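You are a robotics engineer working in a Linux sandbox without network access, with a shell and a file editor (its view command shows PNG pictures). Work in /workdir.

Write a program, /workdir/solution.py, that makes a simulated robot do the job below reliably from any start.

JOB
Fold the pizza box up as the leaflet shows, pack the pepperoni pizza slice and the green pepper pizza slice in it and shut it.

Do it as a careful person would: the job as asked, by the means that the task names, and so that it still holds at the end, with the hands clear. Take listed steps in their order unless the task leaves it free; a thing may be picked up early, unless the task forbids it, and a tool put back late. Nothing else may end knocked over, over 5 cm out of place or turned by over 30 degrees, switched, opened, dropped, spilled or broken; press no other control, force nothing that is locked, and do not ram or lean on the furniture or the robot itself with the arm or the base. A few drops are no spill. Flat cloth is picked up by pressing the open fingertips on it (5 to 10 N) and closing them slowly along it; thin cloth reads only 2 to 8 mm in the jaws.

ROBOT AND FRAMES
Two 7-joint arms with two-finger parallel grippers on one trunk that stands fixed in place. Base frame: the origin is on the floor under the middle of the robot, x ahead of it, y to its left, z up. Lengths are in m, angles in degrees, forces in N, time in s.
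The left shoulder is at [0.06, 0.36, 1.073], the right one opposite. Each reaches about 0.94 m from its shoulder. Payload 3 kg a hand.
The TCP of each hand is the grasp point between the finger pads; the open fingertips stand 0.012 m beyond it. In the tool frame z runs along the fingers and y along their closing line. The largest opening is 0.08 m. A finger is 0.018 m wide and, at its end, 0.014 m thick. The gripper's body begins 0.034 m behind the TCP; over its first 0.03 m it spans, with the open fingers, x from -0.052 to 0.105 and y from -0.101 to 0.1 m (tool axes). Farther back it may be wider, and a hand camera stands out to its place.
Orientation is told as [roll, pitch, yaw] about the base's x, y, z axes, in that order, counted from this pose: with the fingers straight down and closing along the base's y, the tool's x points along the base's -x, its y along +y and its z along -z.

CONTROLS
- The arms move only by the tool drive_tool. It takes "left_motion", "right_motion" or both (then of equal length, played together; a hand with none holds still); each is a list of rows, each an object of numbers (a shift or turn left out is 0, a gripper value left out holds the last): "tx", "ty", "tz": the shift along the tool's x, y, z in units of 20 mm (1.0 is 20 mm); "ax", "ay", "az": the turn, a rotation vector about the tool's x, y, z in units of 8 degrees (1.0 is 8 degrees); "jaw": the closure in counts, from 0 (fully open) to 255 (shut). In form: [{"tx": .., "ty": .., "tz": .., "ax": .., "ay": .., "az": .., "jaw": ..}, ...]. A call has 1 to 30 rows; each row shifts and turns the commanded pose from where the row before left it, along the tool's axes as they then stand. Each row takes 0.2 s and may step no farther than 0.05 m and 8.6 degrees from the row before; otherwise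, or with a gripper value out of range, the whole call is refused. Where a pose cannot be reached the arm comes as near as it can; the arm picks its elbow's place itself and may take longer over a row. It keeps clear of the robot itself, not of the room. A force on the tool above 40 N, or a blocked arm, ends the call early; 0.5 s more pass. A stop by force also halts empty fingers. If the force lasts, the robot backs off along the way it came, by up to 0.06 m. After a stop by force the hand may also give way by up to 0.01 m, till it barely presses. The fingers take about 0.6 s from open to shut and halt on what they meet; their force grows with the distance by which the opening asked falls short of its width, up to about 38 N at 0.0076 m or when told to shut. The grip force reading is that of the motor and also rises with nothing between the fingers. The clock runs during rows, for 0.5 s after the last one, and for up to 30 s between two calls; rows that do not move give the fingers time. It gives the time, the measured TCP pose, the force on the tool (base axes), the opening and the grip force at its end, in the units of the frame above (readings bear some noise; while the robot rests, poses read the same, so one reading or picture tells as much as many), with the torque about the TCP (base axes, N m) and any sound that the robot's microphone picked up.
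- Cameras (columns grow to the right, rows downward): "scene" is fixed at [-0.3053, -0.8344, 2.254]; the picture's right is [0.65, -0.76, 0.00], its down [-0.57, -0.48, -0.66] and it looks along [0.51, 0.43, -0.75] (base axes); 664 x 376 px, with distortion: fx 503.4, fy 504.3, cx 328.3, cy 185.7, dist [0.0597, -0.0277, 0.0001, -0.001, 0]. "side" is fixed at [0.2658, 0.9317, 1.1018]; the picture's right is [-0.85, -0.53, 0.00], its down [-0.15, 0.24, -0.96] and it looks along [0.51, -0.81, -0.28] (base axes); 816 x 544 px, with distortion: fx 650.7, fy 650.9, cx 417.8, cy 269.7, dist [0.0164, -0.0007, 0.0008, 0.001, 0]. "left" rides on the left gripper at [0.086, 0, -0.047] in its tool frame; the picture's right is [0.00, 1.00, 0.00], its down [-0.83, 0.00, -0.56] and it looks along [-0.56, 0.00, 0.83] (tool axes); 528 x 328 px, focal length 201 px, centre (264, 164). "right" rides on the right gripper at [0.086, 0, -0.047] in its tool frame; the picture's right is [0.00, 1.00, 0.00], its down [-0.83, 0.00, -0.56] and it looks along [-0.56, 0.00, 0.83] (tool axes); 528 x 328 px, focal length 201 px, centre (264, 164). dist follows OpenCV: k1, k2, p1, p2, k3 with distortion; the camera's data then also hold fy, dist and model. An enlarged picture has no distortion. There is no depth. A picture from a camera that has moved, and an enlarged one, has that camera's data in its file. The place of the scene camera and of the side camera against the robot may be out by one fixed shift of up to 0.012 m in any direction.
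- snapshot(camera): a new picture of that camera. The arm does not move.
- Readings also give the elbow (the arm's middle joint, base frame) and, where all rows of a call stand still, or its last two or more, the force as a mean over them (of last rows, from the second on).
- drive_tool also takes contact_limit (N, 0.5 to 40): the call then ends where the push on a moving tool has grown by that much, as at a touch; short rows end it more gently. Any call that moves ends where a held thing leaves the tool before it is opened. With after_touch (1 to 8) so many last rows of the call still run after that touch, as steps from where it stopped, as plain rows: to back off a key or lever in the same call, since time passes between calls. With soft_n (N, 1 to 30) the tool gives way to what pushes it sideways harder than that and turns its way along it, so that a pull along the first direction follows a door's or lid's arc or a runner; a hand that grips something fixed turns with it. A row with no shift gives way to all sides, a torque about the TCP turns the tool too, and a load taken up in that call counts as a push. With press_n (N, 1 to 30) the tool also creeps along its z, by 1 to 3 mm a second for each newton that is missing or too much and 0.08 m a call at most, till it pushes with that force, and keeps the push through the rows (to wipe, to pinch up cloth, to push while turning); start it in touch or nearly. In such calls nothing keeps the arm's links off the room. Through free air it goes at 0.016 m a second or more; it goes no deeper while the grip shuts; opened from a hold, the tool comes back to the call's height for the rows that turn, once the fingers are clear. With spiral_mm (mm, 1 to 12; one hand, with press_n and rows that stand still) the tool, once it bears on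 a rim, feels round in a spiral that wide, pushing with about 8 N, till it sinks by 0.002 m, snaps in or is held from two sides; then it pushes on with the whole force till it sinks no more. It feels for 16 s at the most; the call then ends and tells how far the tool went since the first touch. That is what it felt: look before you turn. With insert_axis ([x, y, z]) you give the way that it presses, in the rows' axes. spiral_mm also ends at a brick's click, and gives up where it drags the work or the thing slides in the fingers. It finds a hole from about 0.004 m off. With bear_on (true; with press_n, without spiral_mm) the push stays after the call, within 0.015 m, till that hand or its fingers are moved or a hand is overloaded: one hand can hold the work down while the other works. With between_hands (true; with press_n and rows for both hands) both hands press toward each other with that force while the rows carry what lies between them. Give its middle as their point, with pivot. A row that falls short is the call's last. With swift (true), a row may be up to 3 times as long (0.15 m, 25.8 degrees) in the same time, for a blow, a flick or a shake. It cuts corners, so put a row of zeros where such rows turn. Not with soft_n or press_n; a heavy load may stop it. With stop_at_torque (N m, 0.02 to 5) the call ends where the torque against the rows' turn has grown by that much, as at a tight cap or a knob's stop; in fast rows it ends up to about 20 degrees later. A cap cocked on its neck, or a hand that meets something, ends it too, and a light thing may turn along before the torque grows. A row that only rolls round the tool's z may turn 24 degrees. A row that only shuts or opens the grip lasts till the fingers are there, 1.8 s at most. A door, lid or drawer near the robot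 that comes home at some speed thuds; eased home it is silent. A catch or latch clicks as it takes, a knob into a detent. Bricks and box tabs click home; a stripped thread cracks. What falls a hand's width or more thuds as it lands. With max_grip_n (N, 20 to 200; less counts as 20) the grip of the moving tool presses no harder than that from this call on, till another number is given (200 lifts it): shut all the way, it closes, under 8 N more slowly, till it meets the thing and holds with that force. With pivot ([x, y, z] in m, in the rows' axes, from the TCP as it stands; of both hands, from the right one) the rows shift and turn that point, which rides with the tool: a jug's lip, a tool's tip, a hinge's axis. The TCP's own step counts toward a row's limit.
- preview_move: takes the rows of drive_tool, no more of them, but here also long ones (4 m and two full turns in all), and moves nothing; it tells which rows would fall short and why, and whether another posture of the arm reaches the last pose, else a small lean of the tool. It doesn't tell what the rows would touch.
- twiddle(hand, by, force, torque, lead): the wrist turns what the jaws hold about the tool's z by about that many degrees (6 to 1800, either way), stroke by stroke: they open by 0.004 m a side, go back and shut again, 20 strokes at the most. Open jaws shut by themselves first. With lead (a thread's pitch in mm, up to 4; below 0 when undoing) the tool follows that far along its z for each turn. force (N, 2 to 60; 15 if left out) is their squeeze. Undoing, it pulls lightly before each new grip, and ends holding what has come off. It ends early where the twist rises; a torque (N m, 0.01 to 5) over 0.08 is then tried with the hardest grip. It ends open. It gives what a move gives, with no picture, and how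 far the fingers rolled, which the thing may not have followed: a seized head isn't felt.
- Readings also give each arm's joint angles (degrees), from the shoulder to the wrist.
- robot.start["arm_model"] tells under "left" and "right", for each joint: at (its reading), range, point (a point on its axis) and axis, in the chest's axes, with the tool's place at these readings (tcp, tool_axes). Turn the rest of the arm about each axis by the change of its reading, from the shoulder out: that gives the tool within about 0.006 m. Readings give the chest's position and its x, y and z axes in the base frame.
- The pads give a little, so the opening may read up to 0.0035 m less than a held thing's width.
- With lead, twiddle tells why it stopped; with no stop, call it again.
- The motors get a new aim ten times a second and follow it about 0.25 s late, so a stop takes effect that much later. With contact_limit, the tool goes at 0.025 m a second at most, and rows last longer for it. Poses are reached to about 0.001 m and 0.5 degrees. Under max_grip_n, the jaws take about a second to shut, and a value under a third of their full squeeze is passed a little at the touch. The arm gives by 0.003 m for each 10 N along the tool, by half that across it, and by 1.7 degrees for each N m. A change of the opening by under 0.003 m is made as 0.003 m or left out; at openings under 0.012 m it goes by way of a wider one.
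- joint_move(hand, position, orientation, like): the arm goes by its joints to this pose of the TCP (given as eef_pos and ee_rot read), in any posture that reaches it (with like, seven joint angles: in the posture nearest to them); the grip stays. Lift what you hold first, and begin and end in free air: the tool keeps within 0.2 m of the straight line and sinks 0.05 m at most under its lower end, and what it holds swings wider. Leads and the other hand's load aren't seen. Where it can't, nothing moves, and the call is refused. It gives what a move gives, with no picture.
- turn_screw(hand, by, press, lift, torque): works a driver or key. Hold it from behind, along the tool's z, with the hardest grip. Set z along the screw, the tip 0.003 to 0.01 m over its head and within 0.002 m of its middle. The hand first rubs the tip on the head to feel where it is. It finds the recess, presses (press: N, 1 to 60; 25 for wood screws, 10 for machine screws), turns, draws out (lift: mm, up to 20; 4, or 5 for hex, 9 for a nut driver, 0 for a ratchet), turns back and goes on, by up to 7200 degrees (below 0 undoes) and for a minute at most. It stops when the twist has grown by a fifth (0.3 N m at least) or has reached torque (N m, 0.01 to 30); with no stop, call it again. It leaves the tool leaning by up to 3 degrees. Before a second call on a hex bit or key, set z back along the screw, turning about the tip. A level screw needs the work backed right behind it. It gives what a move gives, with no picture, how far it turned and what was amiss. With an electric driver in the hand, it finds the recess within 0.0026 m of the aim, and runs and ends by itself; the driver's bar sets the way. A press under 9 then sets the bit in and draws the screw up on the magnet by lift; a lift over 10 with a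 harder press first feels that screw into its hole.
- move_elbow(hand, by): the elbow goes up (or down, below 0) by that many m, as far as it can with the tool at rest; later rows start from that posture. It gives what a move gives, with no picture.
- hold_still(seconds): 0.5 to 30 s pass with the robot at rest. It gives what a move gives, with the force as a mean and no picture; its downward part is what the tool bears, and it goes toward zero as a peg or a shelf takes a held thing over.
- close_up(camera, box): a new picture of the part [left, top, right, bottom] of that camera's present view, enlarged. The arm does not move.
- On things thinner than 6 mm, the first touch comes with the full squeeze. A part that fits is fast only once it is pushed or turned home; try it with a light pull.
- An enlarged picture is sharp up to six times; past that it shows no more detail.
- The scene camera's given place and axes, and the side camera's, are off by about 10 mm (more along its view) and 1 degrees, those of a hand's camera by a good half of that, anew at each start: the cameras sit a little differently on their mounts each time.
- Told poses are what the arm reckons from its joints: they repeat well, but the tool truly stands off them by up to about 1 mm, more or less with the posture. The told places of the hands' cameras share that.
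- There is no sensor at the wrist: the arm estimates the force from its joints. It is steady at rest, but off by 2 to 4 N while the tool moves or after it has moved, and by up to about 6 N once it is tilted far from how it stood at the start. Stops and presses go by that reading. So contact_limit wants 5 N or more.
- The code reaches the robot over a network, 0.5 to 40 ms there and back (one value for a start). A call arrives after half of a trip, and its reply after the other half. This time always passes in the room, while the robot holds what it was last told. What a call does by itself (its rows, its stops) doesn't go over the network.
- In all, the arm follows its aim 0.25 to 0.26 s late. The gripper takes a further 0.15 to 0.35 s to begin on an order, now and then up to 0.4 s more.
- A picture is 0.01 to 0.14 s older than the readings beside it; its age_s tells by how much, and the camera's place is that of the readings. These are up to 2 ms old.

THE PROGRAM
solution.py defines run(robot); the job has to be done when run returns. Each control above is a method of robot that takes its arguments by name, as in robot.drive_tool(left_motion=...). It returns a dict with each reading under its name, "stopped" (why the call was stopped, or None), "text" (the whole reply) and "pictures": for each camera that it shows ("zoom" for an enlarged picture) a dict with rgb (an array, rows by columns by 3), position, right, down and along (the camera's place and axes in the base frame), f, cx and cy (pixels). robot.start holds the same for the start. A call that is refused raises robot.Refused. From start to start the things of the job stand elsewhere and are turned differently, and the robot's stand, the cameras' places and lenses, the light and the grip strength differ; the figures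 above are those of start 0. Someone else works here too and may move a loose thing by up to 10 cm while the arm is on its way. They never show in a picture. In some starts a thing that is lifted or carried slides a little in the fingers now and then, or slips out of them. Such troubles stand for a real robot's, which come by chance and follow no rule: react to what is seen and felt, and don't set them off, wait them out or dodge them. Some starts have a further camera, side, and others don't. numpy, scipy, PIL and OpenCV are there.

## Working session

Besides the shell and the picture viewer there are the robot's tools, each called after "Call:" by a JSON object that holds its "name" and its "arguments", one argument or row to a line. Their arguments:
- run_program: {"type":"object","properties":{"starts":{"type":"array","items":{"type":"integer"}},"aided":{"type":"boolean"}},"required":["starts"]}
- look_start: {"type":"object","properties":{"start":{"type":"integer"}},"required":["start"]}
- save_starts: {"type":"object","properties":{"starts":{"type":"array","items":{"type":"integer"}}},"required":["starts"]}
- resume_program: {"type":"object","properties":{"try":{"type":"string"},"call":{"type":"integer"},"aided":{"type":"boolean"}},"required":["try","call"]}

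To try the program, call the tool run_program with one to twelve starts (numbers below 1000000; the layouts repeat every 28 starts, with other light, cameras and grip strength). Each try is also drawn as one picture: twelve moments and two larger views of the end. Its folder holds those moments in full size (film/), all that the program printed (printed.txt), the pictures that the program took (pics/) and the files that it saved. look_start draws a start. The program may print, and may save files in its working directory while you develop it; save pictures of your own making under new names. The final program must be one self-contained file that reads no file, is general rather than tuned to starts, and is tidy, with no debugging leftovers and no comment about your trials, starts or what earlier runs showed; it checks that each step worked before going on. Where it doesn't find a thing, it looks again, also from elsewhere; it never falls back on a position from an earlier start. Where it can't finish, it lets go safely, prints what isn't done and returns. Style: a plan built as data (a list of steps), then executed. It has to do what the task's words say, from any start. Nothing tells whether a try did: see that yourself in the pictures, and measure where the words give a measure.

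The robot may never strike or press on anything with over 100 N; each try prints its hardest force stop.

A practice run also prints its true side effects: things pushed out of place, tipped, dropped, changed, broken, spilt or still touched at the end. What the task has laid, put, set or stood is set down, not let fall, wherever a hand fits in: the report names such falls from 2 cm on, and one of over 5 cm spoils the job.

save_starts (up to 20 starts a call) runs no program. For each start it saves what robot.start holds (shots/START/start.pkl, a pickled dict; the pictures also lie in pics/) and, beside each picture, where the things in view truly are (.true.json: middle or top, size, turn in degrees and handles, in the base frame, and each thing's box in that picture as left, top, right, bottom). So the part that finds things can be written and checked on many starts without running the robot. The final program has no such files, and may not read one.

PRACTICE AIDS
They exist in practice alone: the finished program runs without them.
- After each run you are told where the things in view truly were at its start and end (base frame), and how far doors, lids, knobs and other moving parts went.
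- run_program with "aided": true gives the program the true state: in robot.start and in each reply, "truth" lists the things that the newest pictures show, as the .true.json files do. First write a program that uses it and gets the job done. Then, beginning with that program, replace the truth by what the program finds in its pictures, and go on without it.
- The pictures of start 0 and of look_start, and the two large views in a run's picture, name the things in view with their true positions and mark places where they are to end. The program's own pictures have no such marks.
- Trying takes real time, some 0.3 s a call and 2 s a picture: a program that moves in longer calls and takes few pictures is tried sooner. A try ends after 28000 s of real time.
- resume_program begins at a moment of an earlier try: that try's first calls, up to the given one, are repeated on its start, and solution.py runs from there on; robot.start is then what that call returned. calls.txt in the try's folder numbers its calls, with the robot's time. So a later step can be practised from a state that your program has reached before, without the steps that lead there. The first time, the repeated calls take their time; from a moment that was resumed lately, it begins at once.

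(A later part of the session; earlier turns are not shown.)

```bash
cd /workdir && cat src/c_see.py src/d_cell.py
```

```text
class Shot:
    """A picture of a hand's camera. Its tone is 0 on the blue table, about 0.5 on grey things and 1 on the card."""

    def __init__(self, hand, picture, tcp):
        self.hand, self.tcp, self.f = hand, tcp, picture["f"]
        self.origin = 1000 * np.array(picture["position"], float)
        self.axes = Rotation.from_matrix(np.c_[picture["right"], picture["down"], picture["along"]]).as_matrix()
        self.centre = vec(picture["cx"], picture["cy"]) - 0.5
        self.rgb = np.asarray(picture["rgb"], np.float32)
        soft = cv2.GaussianBlur(self.rgb, (0, 0), 0.8) + 6
        warmth = np.log(soft[..., 0] / soft[..., 2])
        blue = (warmth < -0.15) & (soft[..., 2] > 60)
        self.tone = (warmth - (np.median(warmth[blue]) if blue.sum() > 500 else -0.38)) / 0.76
        self.step = self.rgb[..., 0] - self.rgb[..., 2]
        self.bare = np.ones(self.tone.shape, np.uint8)

    def corrected(self, mount, sag=np.zeros(6)):
        """This picture, with the camera shifted and turned on its mount, and the hand off its told pose by a sag."""
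        shot, lean = copy.copy(self), turn(sag[3:], 1.0)
        shot.origin = self.tcp + sag[:3] + lean @ (self.origin + self.axes @ mount[:3] - self.tcp)
        shot.axes = lean @ self.axes @ turn(mount[3:], 1.0)
        return shot

    def project(self, points):
        seen = (points - self.origin) @ self.axes
        return self.centre + self.f * seen[..., :2] / np.maximum(seen[..., 2:], 1e-3)

    @staticmethod
    def sample(image, pixels, outside=0.5):
        flat = np.clip(pixels, -9, 9999).reshape(-1, 2).astype(np.float32)
        flat = np.pad(flat, ((0, -len(flat) % 1024), (0, 0))).reshape(-1, 1024, 2)
        values = cv2.remap(image, flat, None, cv2.INTER_LINEAR, borderValue=(outside,) * 3)
        return values.reshape(-1, *image.shape[2:])[:pixels.size // 2].reshape(*pixels.shape[:-1], *image.shape[2:])


def rim(outline, spacing):
    """Points along an outline, each with the direction of its edge."""
    points, ways = [], []
    for a, b in zip(outline, outline[1:] + outline[:1]):
        a, b = vec(*a, 0), vec(*b, 0)
        length = np.linalg.norm(b - a)
        n = int(length / spacing + 0.4)
        points += [a + (b - a) * (k + 0.5) / n for k in range(n)]
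        ways += [(b - a) / length] * n
    return np.array(points), np.array(ways)


RIMS = {name: rim(outline, 7.0) for name, (_, _, _, outline) in PANELS.items()}


def place(frame, points):
    return frame.origin + points @ frame.axes.T


def match_outline(shot, box, folds, reach):
    """Pairs points on the outline of the box as it should look with the card-to-table edges within some pixels of them."""
    frames = panels(box, folds)
    cover = np.zeros(shot.tone.shape, np.uint8)
    corners = {}
    for name, frame in frames.items():
        solid = np.array([(u, v, z) for z in (0, CARD) for u, v in PANELS[name][3]], float)
        corners[name] = np.clip(shot.project(place(frame, solid)), -3000, 3000)
        for face in np.split(corners[name], 2):
            cv2.fillPoly(cover, [np.int32(face * 16)], 1, shift=4)
    steps = np.arange(-reach - 4, reach + 4.1, 0.5)
    matches = []
    for name, frame in frames.items():
        points, ways = RIMS[name]
        low, high = (shot.project(place(frame, points + Z * z)) for z in (0, CARD))
        along = shot.project(place(frame, points + ways)) - low
        normal = along[:, ::-1] * (1, -1) / (np.linalg.norm(along, axis=1)[:, None] + 1e-9)
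        normal *= np.sign(((low - corners[name].mean(axis=0)) * normal).sum(axis=1))[:, None]
        top = ((high - low) * normal).sum(axis=1) > 0
        pixel = np.where(top[:, None], high, low)
        free = sum(shot.sample(cover, pixel + k * normal, 1) for k in (2.5, 5)) == 0
        lines = pixel[:, None] + steps[:, None] * normal[:, None]
        tone, step = shot.sample(shot.tone, lines), shot.sample(shot.step, lines, 0)
        edge = (np.minimum(tone[:, :-16], tone[:, 2:-14]) > 0.72) & (np.maximum(tone[:, 14:-2], tone[:, 16:]) < 0.3)
        drop = (step[:, 7:-9] - step[:, 9:-7]) * edge / (1 + (steps[8:-8] / reach) ** 2)
        inside, outside = pixel - 2.5 * normal, pixel + 3 * normal
        surplus = (shot.sample(shot.tone, outside) > 0.85) & (shot.sample(shot.bare, outside, 0) > 0)
        wrong = free & (shot.sample(cover, inside, 0) > 0) & ((shot.sample(shot.tone, inside) < 0.3) | surplus)
        found, offsets = free & (drop.max(axis=1) > 5), []
        for profile, k in zip(step[found], drop[found].argmax(axis=1) + 8):
            fall = np.maximum(profile[k - 4:k + 4] - profile[k - 3:k + 5], 0) ** 2
            offsets.append(fall @ (steps[k - 4:k + 4] + 0.25) / fall.sum())
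        matches.append((name, (points + np.outer(top, Z * CARD))[found], pixel[found] + normal[found] * np.array(offsets)[:, None],
                        normal[found], wrong.sum()))
    return matches


def fit_box(shots, mount, box, folds, loose=None, calibrate=False, reaches=(12, 6, 3, 2), unsure=(60, 20)):
    """Fits the box's place to one camera's pictures; with it the loose folds (name: how unsure) and, if asked, the mount.

    Gives the box, its folds, the mount, and for each panel how many outline points fit and how many are plainly wrong.
    """
    loose = loose or {}
    stands = [next(k for k, other in enumerate(shots) if np.linalg.norm(other.tcp - shot.tcp) < 3) for shot in shots]
    stands = np.unique(stands, return_inverse=True)[1]
    start = np.r_[box.origin[:2], box.yaw, [folds.get(name, 0.0) for name in loose], mount, np.zeros(6 * stands.max() + 6)]
    spread = np.r_[unsure[0], unsure, list(loose.values()), vec(6, 6, 6, 0.6, 0.6, 0.6) * (1 if calibrate else 1e-3),
                   [0.4, 0.4, 0.6, 0.2, 0.2, 0.1] * (stands.max() + 1)]

    def unpack(x):
        x = start + x * spread
        sixes = x[3 + len(loose):].reshape(-1, 6)
        views = [shot.corrected(sixes[0], sixes[1 + k]) for shot, k in zip(shots, stands)]
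        return Frame((*x[:2], box.origin[2]), x[2]), {**folds, **dict(zip(loose, x[3:]))}, sixes[0], views

    def misses(x, matches):
        at, bent, _, views = unpack(x)
        frames = panels(at, bent)
        return [(name, ((view.project(place(frames[name], points)) - pixels) * normals).sum(axis=1), wrong)
                for view, found in zip(views, matches) for name, points, pixels, normals, wrong in found]

    def cost(x, matches, scale):
        miss = np.concatenate([each for _, each, _ in misses(x, matches)])
        return np.r_[np.sign(miss) * np.sqrt(np.log1p((miss / scale) ** 2)), x]

    x = np.zeros(len(start))
    for reach in reaches:
        at, bent, _, views = unpack(x)
        matches = [match_outline(view, at, bent, reach) for view in views]
        x = least_squares(cost, x, args=(matches, reach / 4), method="lm", max_nfev=8 * len(x)).x
    fits = {name: np.zeros(2, int) for name in PANELS}
    for name, miss, wrong in misses(x, matches):
        fits[name] += (np.abs(miss) < 1.2).sum(), wrong
    return (*unpack(x)[:3], fits)


def search_box(shots, folds, xs, ys, yaws):
    """The place on a grid at which the box covers the most card and the least table, with table all round it."""
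    flat = Frame((0, 0, 0), 0)
    inner, plan = [], np.zeros((800, 800), np.uint8)
    for name, (_, _, _, outline) in PANELS.items():
        frame, points = panel(flat, name, folds), rim(outline, 45.0 if name != "wall top" else 999.0)[0].reshape(-1, 3)
        middle = vec(*np.mean(outline, axis=0), 0)
        inner += list(place(frame, points + 10 * (middle - points) / np.linalg.norm(middle - points, axis=1)[:, None]))
        cv2.fillPoly(plan, [np.int32(place(frame, np.array([(*p, 0) for p in outline]))[:, :2] + 400)], 1)
    ring = max(cv2.findContours(cv2.dilate(plan, np.ones((25, 25))), cv2.RETR_EXTERNAL, cv2.CHAIN_APPROX_NONE)[0], key=len)[::30, 0] - 400.0
    points = np.vstack([inner, np.c_[ring, np.zeros(len(ring))]])
    weights = np.r_[np.ones(len(inner)), -0.5 * np.ones(len(ring))] / len(inner)
    maps = [cv2.GaussianBlur(np.float32(shot.tone > 0.75) - np.float32(shot.tone < 0.25), (0, 0), 2) for shot in shots]
    grid = np.array([(x, y, TABLE) for x in xs for y in ys])
    best = []
    for yaw in yaws:
        placed = grid[:, None] + points @ turn(Z, yaw).T
        score = sum(shot.sample(image, shot.project(placed), 0) for shot, image in zip(shots, maps)) @ weights
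        best.append((score.max(), Frame(grid[score.argmax()], yaw)))
    return max(best, key=lambda each: each[0])[1]


def top_view(shot, image, frame, us, vs, outside):
    """A picture as it lies on a level plane: rows along the frame's u, columns along its v."""
    u, v = np.meshgrid(us, vs, indexing="ij")
    return shot.sample(image, shot.project(place(frame, np.dstack([u, v, 0 * u]))), outside)


HUES = np.float32([(0, 1, 0), (1.5, -1.5, 0), (0, 0.7, -0.7)])


def slice_pattern(name, step):
    """The top of a slice in a dark margin: cheese, four toppings in a zigzag, sauce and crust."""
    image = np.full((121, 273, 3), (140, 105, 65), np.float32)
    image[7:114, 7:266] = 190, 80, 55
    image[7:114, 7:222] = 245, 235, 165
    image[14:107, 234:258] = 228, 172, 95
    for k in range(4):
        if name == "pepperoni":
            cv2.circle(image, (42 + 50 * k, 60 + 17 * (-1) ** k), 25, (185, 80, 78), -1)
        else:
            cv2.circle(image, (42 + 50 * k, 60 - 17 * (-1) ** k), 23, (95, 110, 55), 6)
    frame = (np.arange(-(half // step), half // step + 1) * step * 2 + 2 * half for half in (30, 68))
    rows, columns = (np.int32(each) for each in frame)
    return np.ascontiguousarray(cv2.GaussianBlur(image, (0, 0), 1.5 * step)[rows][:, columns])


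def find_slice(shot, name, around, radius):
    """The axes of a slice whose top is level with a point and within a distance of it, and how well it matches (0 to 1)."""
    best, image = (-1.0, Frame(around, 0.0)), cv2.transform(shot.rgb, HUES)
    for step, turns in ((2.5, np.arange(0, 360, 6)), (1.0, np.arange(-4.5, 5, 1.5))):
        pattern, guess = cv2.transform(slice_pattern(name, step), HUES), best[1]
        us, vs = (np.arange(-(radius // step) - n // 2, radius // step + n // 2 + 1) * step for n in pattern.shape[:2])
        best, margin = (-1.0, guess), round(7 / step)
        cheese = np.s_[margin:-margin, margin:-4 * margin]
        for angle in turns:
            frame = Frame(guess.origin, guess.yaw + angle)
            view = top_view(shot, image, frame, us, vs, 0)
            scores = sum(cv2.matchTemplate(view[part], pattern[part], cv2.TM_CCOEFF_NORMED) for part in (np.s_[:], cheese)) / 2
            spot = np.unravel_index(scores.argmax(), scores.shape)
            if scores[spot] > best[0]:
                best = (scores[spot], Frame(frame.point(*(vec(*spot) - radius // step) * step, 0), frame.yaw))
        radius = 8
    return best[1], float(best[0])


class Room:
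    """Where the table is free, seen from above. Low things are the board and the slices; all else counts as tall."""

    STEP, XS, YS = 5.0, np.arange(100, 1300, 5.0), np.arange(-800, 1100, 5.0)
    low = BOARD + SLICE + 4

    def __init__(self, shots, box, slices):
        level = Frame((0, 0, TABLE), 0.0)
        free = np.zeros((len(self.XS), len(self.YS)), np.uint8)
        for shot in shots:
            blue = np.float32((shot.tone < 0.25) & (shot.rgb[..., 2] > 70))
            free |= top_view(shot, blue, level, self.XS, self.YS, 0) > 0.5
        _, labels, sizes, _ = cv2.connectedComponentsWithStats(cv2.morphologyEx(free, cv2.MORPH_OPEN, np.ones((3, 3))))
        free = np.uint8((labels > 0) & (sizes[labels, cv2.CC_STAT_AREA] > 0.15 * sizes[1:, cv2.CC_STAT_AREA].max()))
        fronts = self.XS[free.argmax(axis=0)][free.sum(axis=0) > 40]
        self.edge = float(np.percentile(fronts, 30))
        for _, _, _, outline in PANELS.values():
            corners = self.cells(place(box, np.array([(*p, 0) for p in outline], float)))
            cv2.fillPoly(free, [corners[:, ::-1].copy()], 1)
            cv2.polylines(free, [corners[:, ::-1].copy()], True, 1, 4)
        free[self.XS < self.edge + 20] = 1
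        free = cv2.morphologyEx(free, cv2.MORPH_CLOSE, np.ones((4, 4)))
        low = np.zeros_like(free)
        for each in slices:
            cv2.line(low, *(tuple(map(int, self.cells(each.point(0, v, 0))[::-1])) for v in (-50, 50)), 1, 38)
        self.maps = [self.STEP * (cv2.distanceTransform(mask, cv2.DIST_L2, 5) - cv2.distanceTransform(1 - mask, cv2.DIST_L2, 5))
                     for mask in (free, free | low)]

    def cells(self, points):
        return np.int32(np.round((points[..., :2] - (self.XS[0], self.YS[0])) / self.STEP))

    def clearance(self, points):
        """How far each point is from the things on the table."""
        cells = np.clip(self.cells(points), 0, (len(self.XS) - 1, len(self.YS) - 1))
        anything, tall = (each[cells[..., 0], cells[..., 1]] for each in self.maps)
        height = points[..., 2] - TABLE
        return np.minimum(np.maximum(anything, 3 * (height - self.low)), tall + 0.2 * height)

    def bare(self, shot):
        """The pixels of a picture whose rays end on free table."""
        rows, columns = np.indices(shot.tone.shape)
        rays = np.dstack([columns - shot.centre[0], rows - shot.centre[1], np.full(rows.shape, shot.f)]) @ shot.axes.T
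        points = shot.origin + rays * (TABLE - shot.origin[2]) / np.minimum(rays[..., 2:], -1)
        return (self.clearance(points) > 8) & (points[..., 0] > self.edge + 8)


LOCAL = Frame((0, 0, 0), 0.0)
SLICES = ("green pepper", "pepperoni")
LID = ("back wall", "lid")
MATCH = 0.45
PARK = {"left": Pose((400, 500, 1100), DOWN, 80), "right": Pose((400, -500, 1100), DOWN, 80)}
SURVEY = {"left": Pose((520, 280, 1130), grip(0, (V, 18)), 80), "right": Pose((520, -220, 1130), grip(0, (V, 18)), 80)}

# Corners of the gripper's body, its camera and the wrist, in tool axes.
HULL = np.array([(x, y, z) for xs, ys, zs in (((-31, 31), (-103, 0, 103), (-34, -108)), ((108,), (-17, 17), (-48, -81)), ((-53,), (0,), (-43,)),
                                              ((-55, 55), (0,), (-200, -270)), ((0,), (-55, 55), (-200, -270)))
                 for x in xs for y in ys for z in zs], float)


def hull(pose):
    half = (80 if pose.gap is None else pose.gap) / 2 + 14
    return pose.p + np.vstack([(0, -half, 12), (0, half, 12), HULL]) @ pose.R.T


def outline(box, folds, spacing=40.0):
    """Points along the edges of all panels."""
    return np.vstack([place(frame, np.vstack([[(*p, 0) for p in PANELS[name][3]], *rim(PANELS[name][3], spacing)[0]]))
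                      for name, frame in panels(box, folds).items()])


class Cell:
    """The robot with what it knows of the table: where the box lies, how far it is folded, and where there is room."""

    def __init__(self, robot):
        self.rig = Rig(robot)
        self.mounts = {hand: np.zeros(6) for hand in HANDS}
        self.calibrated = set()
        self.box, self.folds, self.room, self.slices, self.packed = None, {}, None, {}, {}
        self.hold = None

    def shoot(self, hand):
        picture = self.rig.call("snapshot", camera=hand)["pictures"][hand]
        shot = Shot(hand, picture, self.rig.pose(hand).p)
        if self.room:
            shot.bare = np.uint8(self.room.bare(self.view(shot)) & (self.hold is None or self.hold.hand != hand))
        return shot

    def view(self, shot):
        return shot.corrected(self.mounts[shot.hand])

    def top(self, shape={}):
        """The height of the box's highest edge."""
        return TABLE + 30 if self.box is None else max(outline(self.box, {**self.folds, **shape})[:, 2].max(), TABLE + 30)

    def aloft(self, hand, pose, level):
        """A pose above a given one, over a level and far enough from the shoulder and from tall things for the hand to turn."""
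        pose = pose.shifted(Z * max(0, level - hull(pose)[:, 2].min()))
        pose = pose.shifted(U * max(0, CRAMPED + 50 - self.rig.arms[hand].span(pose.p, pose.R[:, 2])))
        return pose.shifted(-U * np.clip(125 - self.room.clearance(pose.p), 0, 90)) if self.room else pose

    def travel(self, hand, pose, then=(), swivel=15.0):
        """Goes over everything on the table to a pose, in a posture that can go on to further poses."""
        rig, level = self.rig, self.top() + 25
        for extra in (0, 40, 90, 150):
            start, end = (self.aloft(hand, each, level + extra) for each in (rig.aim[hand], pose))
            first = rig.arms[hand].posture(start, near=np.array(rig.read[hand + "_joint angles"], float))[0]
            angles, miss = rig.postures(hand, [end, pose, *then], swivel)
            way = [hull(Pose(*rig.arms[hand].forward(first + (angles[0] - first) * k)[2:])) for k in np.linspace(0, 1, 12)]
            if np.min(way, axis=(0, 1))[2] > level - 12:
                break
        if miss > 3:
            raise Trouble("a pose was out of reach")
        if np.linalg.norm(start.p - rig.aim[hand].p) > 1:
            rig.move(hand, rig.aim[hand].shifted(Z * (start.p - rig.aim[hand].p)), start)
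        try:
            rig.swing(hand, end, angles[0])
        except rig.robot.Refused:
            rig.move(hand, end)
        if np.linalg.norm(end.p - pose.p) > 1 or pose.gap is not None and abs(pose.gap - rig.gap(hand)) > 3:
            rig.move(hand, pose.shifted(Z * (end.p - pose.p)), pose, step=25)

    def park(self, hand):
        if np.linalg.norm(self.rig.pose(hand).p - PARK[hand].p) > 30:
            self.travel(hand, PARK[hand])

    def aside(self, hand):
        """Makes sure that a hand is out of the other's way."""
        if np.linalg.norm((self.rig.pose(hand).p - self.box.origin)[:2]) < 330:
            self.park(hand)

    def overviews(self):
        """Pictures of the whole table by both hands, from one pair of places after another."""
        for shift in ((0, 0, 0), (60, -110, 0), (-40, 130, 30)):
            for hand in HANDS[::1 if shift[1] > 0 else -1]:
                self.travel(hand, SURVEY[hand].shifted(vec(*shift)))
            yield [self.view(self.shoot(hand)) for hand in HANDS]

    def survey(self):
        """Finds the box, the slices and the free room, from as many places as it takes."""
        shots = []
        for pair in self.overviews():
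            shots += pair
            self.box = self.find_box(pair)
            for name in SLICES:
                found, score = max((find_slice(shot, name, vec(720, -100, TABLE + BOARD + SLICE), 420) for shot in pair), key=lambda each: each[1])
                if score > MATCH:
                    self.slices[name] = found
            if len(shots) > 2 and self.box is not None and len(self.slices) == len(SLICES):
                self.room = Room(shots, self.box, self.slices.values())
                return
        raise Trouble("the box or a slice is not to be seen")

    def relocate(self, shapes):
        """Measures the box anew, and searches the table for it if it is not where it was."""
        overviews = self.overviews()
        while True:
            try:
                return self.inspect("left", None, shapes)
            except Trouble:
                pair = next(overviews, None)
                if pair is None:
                    raise
                self.box = self.find_box(pair) or self.box

    def find_box(self, shots):
        """The box wherever it lies, or None."""
        best = (40, None)
        for half in (0, 180):
            guess = search_box(shots, self.folds, np.arange(450, 950, 16), np.arange(-400, 650, 16), half + np.arange(-90, 90, 6))
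            for shot in shots:
                box, _, _, fits = fit_box([shot], np.zeros(6), guess, self.folds, calibrate=True, reaches=(14, 6, 3))
                good, wrong = sum(fits.values())
                best = max(best, (good - 5 * wrong, box), key=lambda each: each[0])
        return best[1]

    def calibrate(self, hand):
        """Finds how a hand's camera sits on its mount, from pictures of the box taken while the hand turns on the spot."""
        if self.calibrated:
            self.overlook(other(hand), 1)
        self.park(other(hand))
        spot = vec(*self.box.point(0, 30, 0)[:2], self.top() + 170)
        shoulder = self.rig.arms[hand].points[1] * (1, 1, 0) + spot * Z
        while self.rig.arms[hand].spare(spot, -Z) < 40 or self.room.clearance(spot) < 125:
            spot += 0.02 * (shoulder - spot)
        yaws = (-190, -80, 30) if hand == "left" else (170, 60, -50)
        poses = [Pose(spot, grip(yaw), 80) for yaw in yaws]
        self.travel(hand, poses[0], poses[1:])
        shots = [self.shoot(hand)]
        for pose in poses[1:]:
            self.rig.move(hand, pose, angle=20)
            shots.append(self.shoot(hand))
        for y in (-170, 170):
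            pose = Pose(vec(min(spot[0], 540), spot[1] + y, spot[2] + 30), grip(0), 80)
            if self.rig.arms[hand].spare(pose.p, -Z) > 20:
                self.rig.move(hand, pose)
                shots.append(self.shoot(hand))
        loose = slack(self.folds)
        for guess, unsure in ((lambda: self.box, (2, 0.2) if self.calibrated else (60, 20)), (lambda: self.find_box(shots) or self.box, (60, 20))):
            box, folds, mount, fits = fit_box(shots, np.zeros(6), guess(), self.folds, loose, True, (16, 8, 4, 2), unsure)
            if trusty(fits, 200):
                self.box, self.folds, self.mounts[hand] = box, folds, mount
                self.calibrated.add(hand)
                return
        raise Trouble("the %s camera does not make out the box" % hand)

    def look(self, hand, loose=None, shapes=()):
        """Measures the box and its loose folds with a hand's camera. Of other shapes that it may have, one is taken if it fits clearly better."""
        shot, known, near = self.shoot(hand), self.box, np.arange(-120, 121, 8.0)

        def fit(shape, far):
            folds, guess = {**self.folds, **shape}, known
            if far:
                guess = search_box([self.view(shot)], folds, known.origin[0] + near, known.origin[1] + near, known.yaw + np.arange(-40, 41, 4))
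            free = {**slack(folds), **(loose or {}), **dict.fromkeys(shape, 12.0)}
            box, folds, _, fits = fit_box([shot], self.mounts[hand], guess, folds, free, unsure=(60, 20) if far else (4, 1.5))
            doubt = 8 + sum((folds[name] - angle) ** 2 for name, angle in shape.items()) / 50 if shape else 0
            return sum(fits.values()) @ (1, -2) - doubt, box, folds, fits

        for far in (False, True):
            tries = [fit(shape, far) for shape in ({}, *shapes)]
            _, box, folds, self.fits = max(tries, key=lambda each: each[0])
            if len(tries) > 1: print("MERIT", np.array([each[0] for each in tries]).round())
            if trusty(self.fits, 30):
                self.box, self.folds = box, folds
                return
        raise Trouble("the box is not where it was")

    def overlook(self, hand, e, loose=None, shapes=()):
        """Looks down on the box from over its front (e = -1) or back (e = 1) end, where its place shows best."""
        self.travel(hand, self.box.pose((0, 60 * e, 150), grip(-90 * e), gap=80))
        self.look(hand, loose, shapes)

    def inspect(self, hand, loose=None, shapes=()):
        """Looks at the box from above its side, where the lid's angle shows best."""
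        s = 1 if hand == "left" else -1
        self.aside(other(hand))
        eye = self.box.pose((s * 110, 40, max(240, *(self.top(shape) - TABLE + 30 for shape in ({}, *shapes)))), grip(90 + 90 * s), gap=80)
        self.travel(hand, self.within(hand, eye))
        self.look(hand, loose, shapes)

    def within(self, hand, pose):
        """A pose as near to a given one as the hand's reach and the tall things let it be."""
        arm = self.rig.arms[hand]
        for _ in range(40):
            if arm.spare(pose.p, pose.R[:, 2]) > 30 and self.room.clearance(hull(pose)).min() > 15:
                break
            pose = pose.shifted(0.012 * (arm.points[1] - pose.p) * (1, 1, 0))
        return pose

    def angle(self, *names):
        return sum(self.folds.get(name, 0.0) for name in names)


def slack(folds):
    """The folds that shift a little by themselves: a raised lid, and raised sides and their open ears till the front wall holds them."""
    angle = Counter(folds)
    sides = [name for name in PANELS if name.endswith("side") and angle[name] > 10 and angle["front wall"] < 78]
    ears = [name for name in PANELS if PANELS[name][0] in sides and angle[PANELS[name][0]] > 60 and angle[name] < 10]
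    return dict.fromkeys(sides + ears + [name for name in LID if angle["back wall"] > 10], 2.0)


def other(hand):
    return HANDS[1 - HANDS.index(hand)]


def trusty(fits, least):
    good, wrong = sum(fits.values())
    return good >= least and wrong <= 0.15 * good
```

```bash
cd /workdir && cat src/e_place.py src/e_side.py
```

```text
SIDES = {-1: "left", 1: "right"}
UPRIGHT = 74.0


class Pinch:
    """A hold on a standing side by its faces."""

    def __init__(self, hand, s, v, yaw, lean):
        self.hand, self.s, self.v, self.yaw, self.lean, self.angle = hand, s, v, yaw, lean, 90.0

    def pose(self, box, gap=None):
        at = (self.s * (91.5 + 26 * cos(self.angle)), self.v, 1.5 + 26 * sin(self.angle))
        return box.pose(at, grip(self.yaw, (U, self.lean), (V, self.s * (90 - self.angle))), gap=gap)

    def stroke(self):
        return self.hand, [self.pose(LOCAL)]

    def take(self, cell, then=()):
        rig, name = cell.rig, SIDES[self.s] + " side"
        self.angle = min(cell.angle(name), 90)
        cell.travel(self.hand, self.pose(cell.box, 40).shifted(90 * Z), [self.pose(box) for box in (cell.box, *then)])
        cell.look(self.hand)
        rig.move(self.hand, self.pose(cell.box).shifted(35 * Z), self.pose(cell.box), step=15)
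        rig.jaws(self.hand, 0, 6)
        cell.hold = self
        self.check(cell)

    def check(self, cell):
        if not 0.8 < cell.rig.gap(self.hand) < 6:
            raise Trouble("the jaws do not hold the %s side" % SIDES[self.s])

    def press(self, cell, force):
        cell.rig.move(self.hand, self.pose(cell.box).shifted(cell.rig.give(self.hand, -force * Z)), step=2)

    def carry(self, cell, boxes):
        for k in range(0, len(boxes), 8):
            cell.rig.move(self.hand, *(self.pose(box).shifted(0.5 * Z) for box in boxes[k:k + 8]), step=12, angle=4)
            cell.box = boxes[k:k + 8][-1]
            self.check(cell)

    def set_down(self, cell):
        rig, cell.hold = cell.rig, None
        aim, low = rig.aim[self.hand], self.pose(cell.box)
        if np.linalg.norm((aim.p - low.p)[:2]) > 25:
            low = aim.shifted(Z * (low.p - aim.p))
        if rig.gap(self.hand) > 0.8:
            rig.move(self.hand, low, step=3, angle=3)

    def release(self, cell):
        self.set_down(cell)
        cell.rig.jaws(self.hand, 30, 4)
        cell.rig.shift(self.hand, 90 * Z, step=20)


def lie(box):
    return vec(*box.origin[:2], box.yaw)


def laid(points, places):
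    """Points given in the box's axes, for each of the places (x, y, yaw) where the box may lie."""
    (x, y, yaw), (u, v, z) = places.T[..., None], np.transpose(points)
    return np.dstack([x + cos(yaw) * u - sin(yaw) * v, y + sin(yaw) * u + cos(yaw) * v, TABLE + z + 0 * x])


def lack(margin, wanted, scale):
    return (np.maximum(wanted - margin, 0) / scale) ** 2


def box_strain(cell, places):
    """How badly each place suits the box: it should be clear of other things and lie on the table."""
    shape = outline(LOCAL, cell.folds)
    points = laid(shape, places)
    borne = (shape[:, 2] < 10) & (np.abs(shape[:, 1]) < 150)
    return lack(cell.room.clearance(points).min(axis=1), 25, 7) + lack(points[:, borne, 0].min(axis=1) - cell.room.edge, 20, 10)


def hand_strain(cell, places, strokes):
    """How badly each place suits the hands' strokes on the box: they should be within reach and clear of other things."""
    spans, corners = [], []
    for hand, poses in strokes:
        for pose in poses:
            ends = laid([pose.p, pose.p + pose.R[:, 2]], places)
            spans.append(cell.rig.arms[hand].span(ends[:, 0], ends[:, 1] - ends[:, 0]))
            corners.append(hull(pose))
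    reach = lack(STRETCHED - np.max(spans, axis=0), 35, 8) + lack(np.min(spans, axis=0), CRAMPED, 12)
    return reach + lack(cell.room.clearance(laid(np.vstack(corners), places)).min(axis=1), 25, 7)


def feasible(cell, place, strokes, margin):
    """Whether the arms can make the strokes on the box at a place, with their joints a margin short of their stops."""
    box = Frame((*place[:2], TABLE), place[2])
    return all(cell.rig.postures(hand, [box.pose(pose.p, pose.R, (0, 0, 0)) for pose in poses], margin=margin)[1] < 1 for hand, poses in strokes)


def best_place(cell, strokes, later, handy):
    """The place near a handy one that best suits the box, the strokes and also later ones; None if the box lies about as well."""
    def cost(places):
        off = (places - handy) / (100, 100, 12)
        return box_strain(cell, places) + hand_strain(cell, places, strokes) + (off ** 2).sum(axis=1)

    here = lie(cell.box)
    here[2] = handy[2] + wrap(here[2] - handy[2])
    best = vec(*handy)
    for step in (vec(30, 30, 7), vec(10, 10, 2.5)):
        places = best + step * (np.indices((13, 13, 9)).reshape(3, -1).T - (6, 6, 4))
        places = places[np.argsort(cost(places) + sum(np.minimum(hand_strain(cell, places, each), 4) for each in later))]
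        best = next((place for place in places[:40] if feasible(cell, place, strokes, 6)), best)
    return None if np.diff(cost(np.array([best, here])))[0] < 3.5 and feasible(cell, here, strokes, 4.5) else best


def best_slide(cell, goal):
    """A pinch and the places along a way to a goal: straight, or turning at a spot that has room for it."""
    here, routes = lie(cell.box), []
    turns = wrap(goal[2] - here[2]) + vec(-360, 0, 360)
    for yaw in here[2] + turns[np.abs(turns) < 230]:
        end = vec(*goal[:2], yaw)
        routes.append([here, (2 * here + end) / 3, (here + 2 * end) / 3, end])
        routes += [[here, (x, y, here[2]), (x, y, yaw), end] for x in range(480, 700, 30) for y in range(40, 400, 40)]
    routes = np.array(routes)
    shares = np.linspace(0, 3, 37)
    ways = np.einsum("rkc,ks->rsc", routes, [np.interp(shares, range(4), unit) for unit in np.eye(4)])
    lengths = np.linalg.norm(np.diff(routes * (1, 1, 3), axis=1), axis=2).sum(axis=1)
    costs = box_strain(cell, ways.reshape(-1, 3)).reshape(len(ways), -1).mean(axis=1) + lengths / 400
    v = 50 if cell.angle("back wall") < 15 else -20
    choices = []
    for pinch in [Pinch(hand, s, v, yaw, 0) for hand in cell.calibrated for s in SIDES for yaw in (-90, 90) if cell.angle(SIDES[s] + " side") > 60]:
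        strain = hand_strain(cell, ways.reshape(-1, 3), [pinch.stroke()]).reshape(len(ways), -1)
        total = costs + strain.mean(axis=1) + 0.2 * strain.max(axis=1) + 0.1 * pinch.s
        choices += [(total[k], pinch, ways[k]) for k in np.argsort(total)[:3]]
    for _, pinch, way in sorted(choices, key=lambda each: each[0]):
        boxes = [Frame((x, y, TABLE), yaw) for x, y, yaw in way]
        if cell.rig.postures(pinch.hand, [pinch.pose(box) for box in boxes[::3]])[1] < 1:
            return pinch, boxes
    raise Trouble("no hand can slide the box to where it is needed")


def arrange(cell, strokes, later, handy):
    """Slides the box by a standing side to where the hands can work on it, if it does not lie there."""
    goal = best_place(cell, strokes, later, handy)
    if goal is None:
        return
    pinch, boxes = best_slide(cell, goal)
    print("SLIDE", lie(cell.box), "->", lie(boxes[12]), lie(boxes[24]), goal, pinch.hand, pinch.s, pinch.yaw)
    cell.park(other(pinch.hand))
    pinch.take(cell, boxes[3::3])
    if np.linalg.norm(cell.box.origin - boxes[0].origin) > 10:
        pinch.release(cell)
        raise Trouble("the box has been moved")
    pinch.carry(cell, boxes[1:])
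    pinch.release(cell)
    cell.look(pinch.hand)


HEEL = vec(-45.5, 1.8)


class Straddle:
    """The jaws across a side's crease: the inner finger, the heel, holds the base down while the outer one, the toe, folds."""

    def __init__(self, cell, hand, s, v, yaw):
        self.cell, self.rig, self.hand, self.s, self.v, self.yaw = cell, cell.rig, hand, s, v, yaw
        self.true, self.offset, self.last = None, 0 * Z, vec(-1.7, 80)

    def pose(self, tilt, gap=80.0, box=None):
        box = box or self.cell.box
        crease = Frame(box.point(self.s * 91.5, self.v, 0), box.yaw + 90 * (1 - self.s))
        lift = np.interp(tilt, (0, 5), (CARD - HEEL[1] - 14 * sin(min(tilt, 0)), 0))
        return crease.pose((HEEL[0], 0, HEEL[1] + lift), grip(self.yaw, (V, -tilt)), (0, np.sign(self.yaw) * (gap / 2 + 14), 12))

    def stroke(self):
        return self.hand, [self.pose(0, 80, LOCAL), self.pose(26, 17, LOCAL)]

    def eye(self):
        """A place from which the side's edge shows against the table at any angle."""
        return self.pose(0).shifted(self.cell.box.way(-60 * self.s, 0, 115), 80)

    def tips(self):
        """Where the toe's pad and the heel's outer corner are, outward from the crease and up."""
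        pose, gap = self.rig.pose(self.hand), self.rig.gap(self.hand)
        tips = [self.cell.box.local(pose.p + pose.R @ vec(0, -np.sign(self.yaw) * y, 12)) for y in (gap / 2, -gap / 2 - 14)]
        return [vec(self.s * tip[0] - 91.5, tip[2]) for tip in tips]

    def seat(self, nudge, press):
        """Comes down on the base; with a nudge, the toe first pushes the blank along so that it is sure to touch the edge."""
        cell, rig, hand = self.cell, self.rig, self.hand
        out = cell.box.way(self.s, 0, 0)
        rig.move(hand, self.pose(-1.1).shifted(65 * Z), step=25)
        rise = rig.touch(hand, self.pose(-1.1).shifted(5 * nudge * out))
        rig.shift(hand, rig.give(hand, 6 * Z) + 2 * Z, step=2)
        true = rig.settle(hand, self.pose(-2.7).shifted(5 * nudge * out + (rise + 1.5) * Z))
        if nudge:
            rig.shift(hand, -8.5 * out, step=2)
            cell.box = Frame(cell.box.origin + out * (self.tips()[0][0] - 48), cell.box.yaw)
        rig.move(hand, *(true(self.pose(-1.7)).shifted(rise * Z + rig.give(hand, -each * Z)) for each in (4, press)), step=1.5)
        self.true = rig.settle(hand, Pose(rig.pose(hand).p, self.pose(-1.7).R))
        self.offset, self.last = rig.pose(hand).p - self.pose(-1.7).p, vec(-1.7, 80)
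        note(cell, hand, "pressed", self.tips())

    def roll(self, steps):
        """The way over the heel through steps of tilt, expected opening and asked opening."""
        path = []
        for tilt, gap, ask in steps:
            path += [self.true(self.pose(*(self.last + (vec(tilt, gap) - self.last) * k))).shifted(self.offset, ask) for k in (0.2, 0.8, 1)]
            self.last = vec(tilt, gap)
        return path

    def go(self, steps, press):
        rig, hand = self.rig, self.hand
        self.offset = self.offset + rig.give(hand, Z * np.clip(rig.force(hand)[2] - press, -8, 8) * 0.7)
        rig.play({hand: self.roll(steps)})
        note(self.cell, hand, "%.0f %.0f %.0f" % tuple(steps[-1]), self.tips())

    def leave(self, steps):
        """Lifts the heel, which would jam as the jaws open, and lets the side spring back gently."""
        rig, hand = self.rig, self.hand
        lift = rig.pose(hand).p - rig.aim[hand].p + 3.5 * Z
        self.offset = self.offset + lift
        rig.play({hand: rig.line(hand, [rig.aim[hand].shifted(lift)], 4) + self.roll(steps)})
        note(self.cell, hand, "eased", self.tips())
        gap = max(steps[-1][2], 66)
        rig.move(hand, self.pose(15, gap).shifted(14 * Z, gap), self.pose(0).shifted(75 * Z, 80), self.eye(), step=20)


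def by_edge(angle, start, short):
    """Tilt, opening and asked opening with which the toe carries the side's edge along from the angle at which it met it."""
    edge, up = vec(48 * cos(angle), 0.8 + 48 * sin(angle)) - HEEL, np.clip(48 * sin(start) - 1, 0, 16)
    tilt = np.degrees(np.arctan2(edge[1], edge[0]) - np.arcsin(up / np.linalg.norm(edge))) - np.interp(angle - start, (0, 10), (1.1, 0))
    gap = min(np.sqrt(edge @ edge - up * up) - 14, 80)
    return tilt, gap, gap - short


def by_face(angle, short, heel=HEEL):
    """Tilt, opening and asked opening with which the toe bears on the side's outer face."""
    tilt = np.interp(angle, (30, 40, 50, 60, 75, 90, 143), (-1, 3, 7, 11, 16, 20, 26))
    face = np.outer(np.arange(0, 48.1, 0.25), (cos(angle), sin(angle))) + (1.5 * sin(angle), 1.5 - 1.5 * cos(angle)) - heel
    across, up = face @ (cos(tilt), sin(tilt)), face @ (-sin(tilt), cos(tilt))
    gap = (across - 0.4 * np.maximum(up - 17, 0))[up > -1].max() - 14
    return tilt, gap, gap - short


def lift_side(cell, jaws, name):
    """Carries a flat or low side up by its edge, so that the toe can get under it afterwards."""
    rig, start = cell.rig, cell.angle(name)
    flat, short = start < 6, 4.0
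    top, press = (38, 24) if flat else (min(start + 52, 70), 19)
    jaws.seat(flat, press)
    for angle in [start, start + 3, *np.linspace(start + 8, top, int(top - start) // 5)]:
        jaws.go([by_edge(angle, start, short)], press)
        firm = 11 - (0.1 if flat else 0.25) * angle
        short = np.clip(short + np.clip((firm - rig.squeeze(jaws.hand)) / 4.5, -1.5, 1.8), 2, 8)
    rig.wait(7)
    cell.folds[name] = 0.5 * top
    jaws.leave([by_edge(top - 8, start, 0), by_edge(top - 16, start, -4)])


def close_side(cell, jaws, name, over=143.0, press=17):
    """Closes the jaws on a raised side till it is well past upright, and holds it there so that it springs back to upright."""
    jaws.seat(False, press)
    angles = np.arange(min(cell.angle(name), 38), over + 0.1, 0.5)
    gaps = np.array([by_face(angle, 0)[1] for angle in angles])
    steps = [by_face(np.interp(-gap, -gaps, angles), 1.5) for gap in np.linspace(76, gaps[-1], 17)]
    for k in range(0, len(steps), 2):
        jaws.go(steps[k:k + 2], press)
    jaws.go([(*steps[-1][:2], steps[-1][1] - 5.5)], press)
    cell.rig.wait(8)
    note(cell, jaws.hand, "held", jaws.tips())
    cell.folds[name] = 0.585 * over
    jaws.leave([(tilt, gap, gap) for tilt, gap, _ in steps[-2:-9:-1]])


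def straddles(cell, yaws):
    """The ways to take a side that is not folded yet, the one that has been begun first."""
    todo = [s for s in SIDES if cell.angle(SIDES[s] + " side") < UPRIGHT]
    begun = [s for s in todo if cell.angle(SIDES[s] + " side") > 6]
    return [Straddle(cell, "left", s, -50 * np.sign(yaw), yaw) for s in begun or todo for yaw in yaws]


def side_strokes(cell):
    return [jaws.stroke() for jaws in straddles(cell, (-90,))]


def fold_side(cell):
    """Folds up the side that is easiest to get at, in as many goes as it takes."""
    yaw = min((-90, 90), key=lambda each: abs(wrap(cell.box.yaw + each + 70)))
    jaws = min(straddles(cell, (yaw,)), key=lambda each: hand_strain(cell, lie(cell.box)[None], [each.stroke()]) + each.pose(0).p[0] / 100)
    name = SIDES[jaws.s] + " side"
    cell.aside(other(jaws.hand))
    cell.travel(jaws.hand, jaws.eye(), [jaws.pose(0), jaws.pose(26, 17)])
    cell.look(jaws.hand)
    for _ in range(4):
        before = cell.angle(name)
        (lift_side if before < 24 else close_side)(cell, jaws, name)
        cell.look(jaws.hand, {name: 8.0}, [{name: before}, {name: (before + cell.angle(name)) / 2}])
        if cell.angle(name) >= UPRIGHT:
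            return
```

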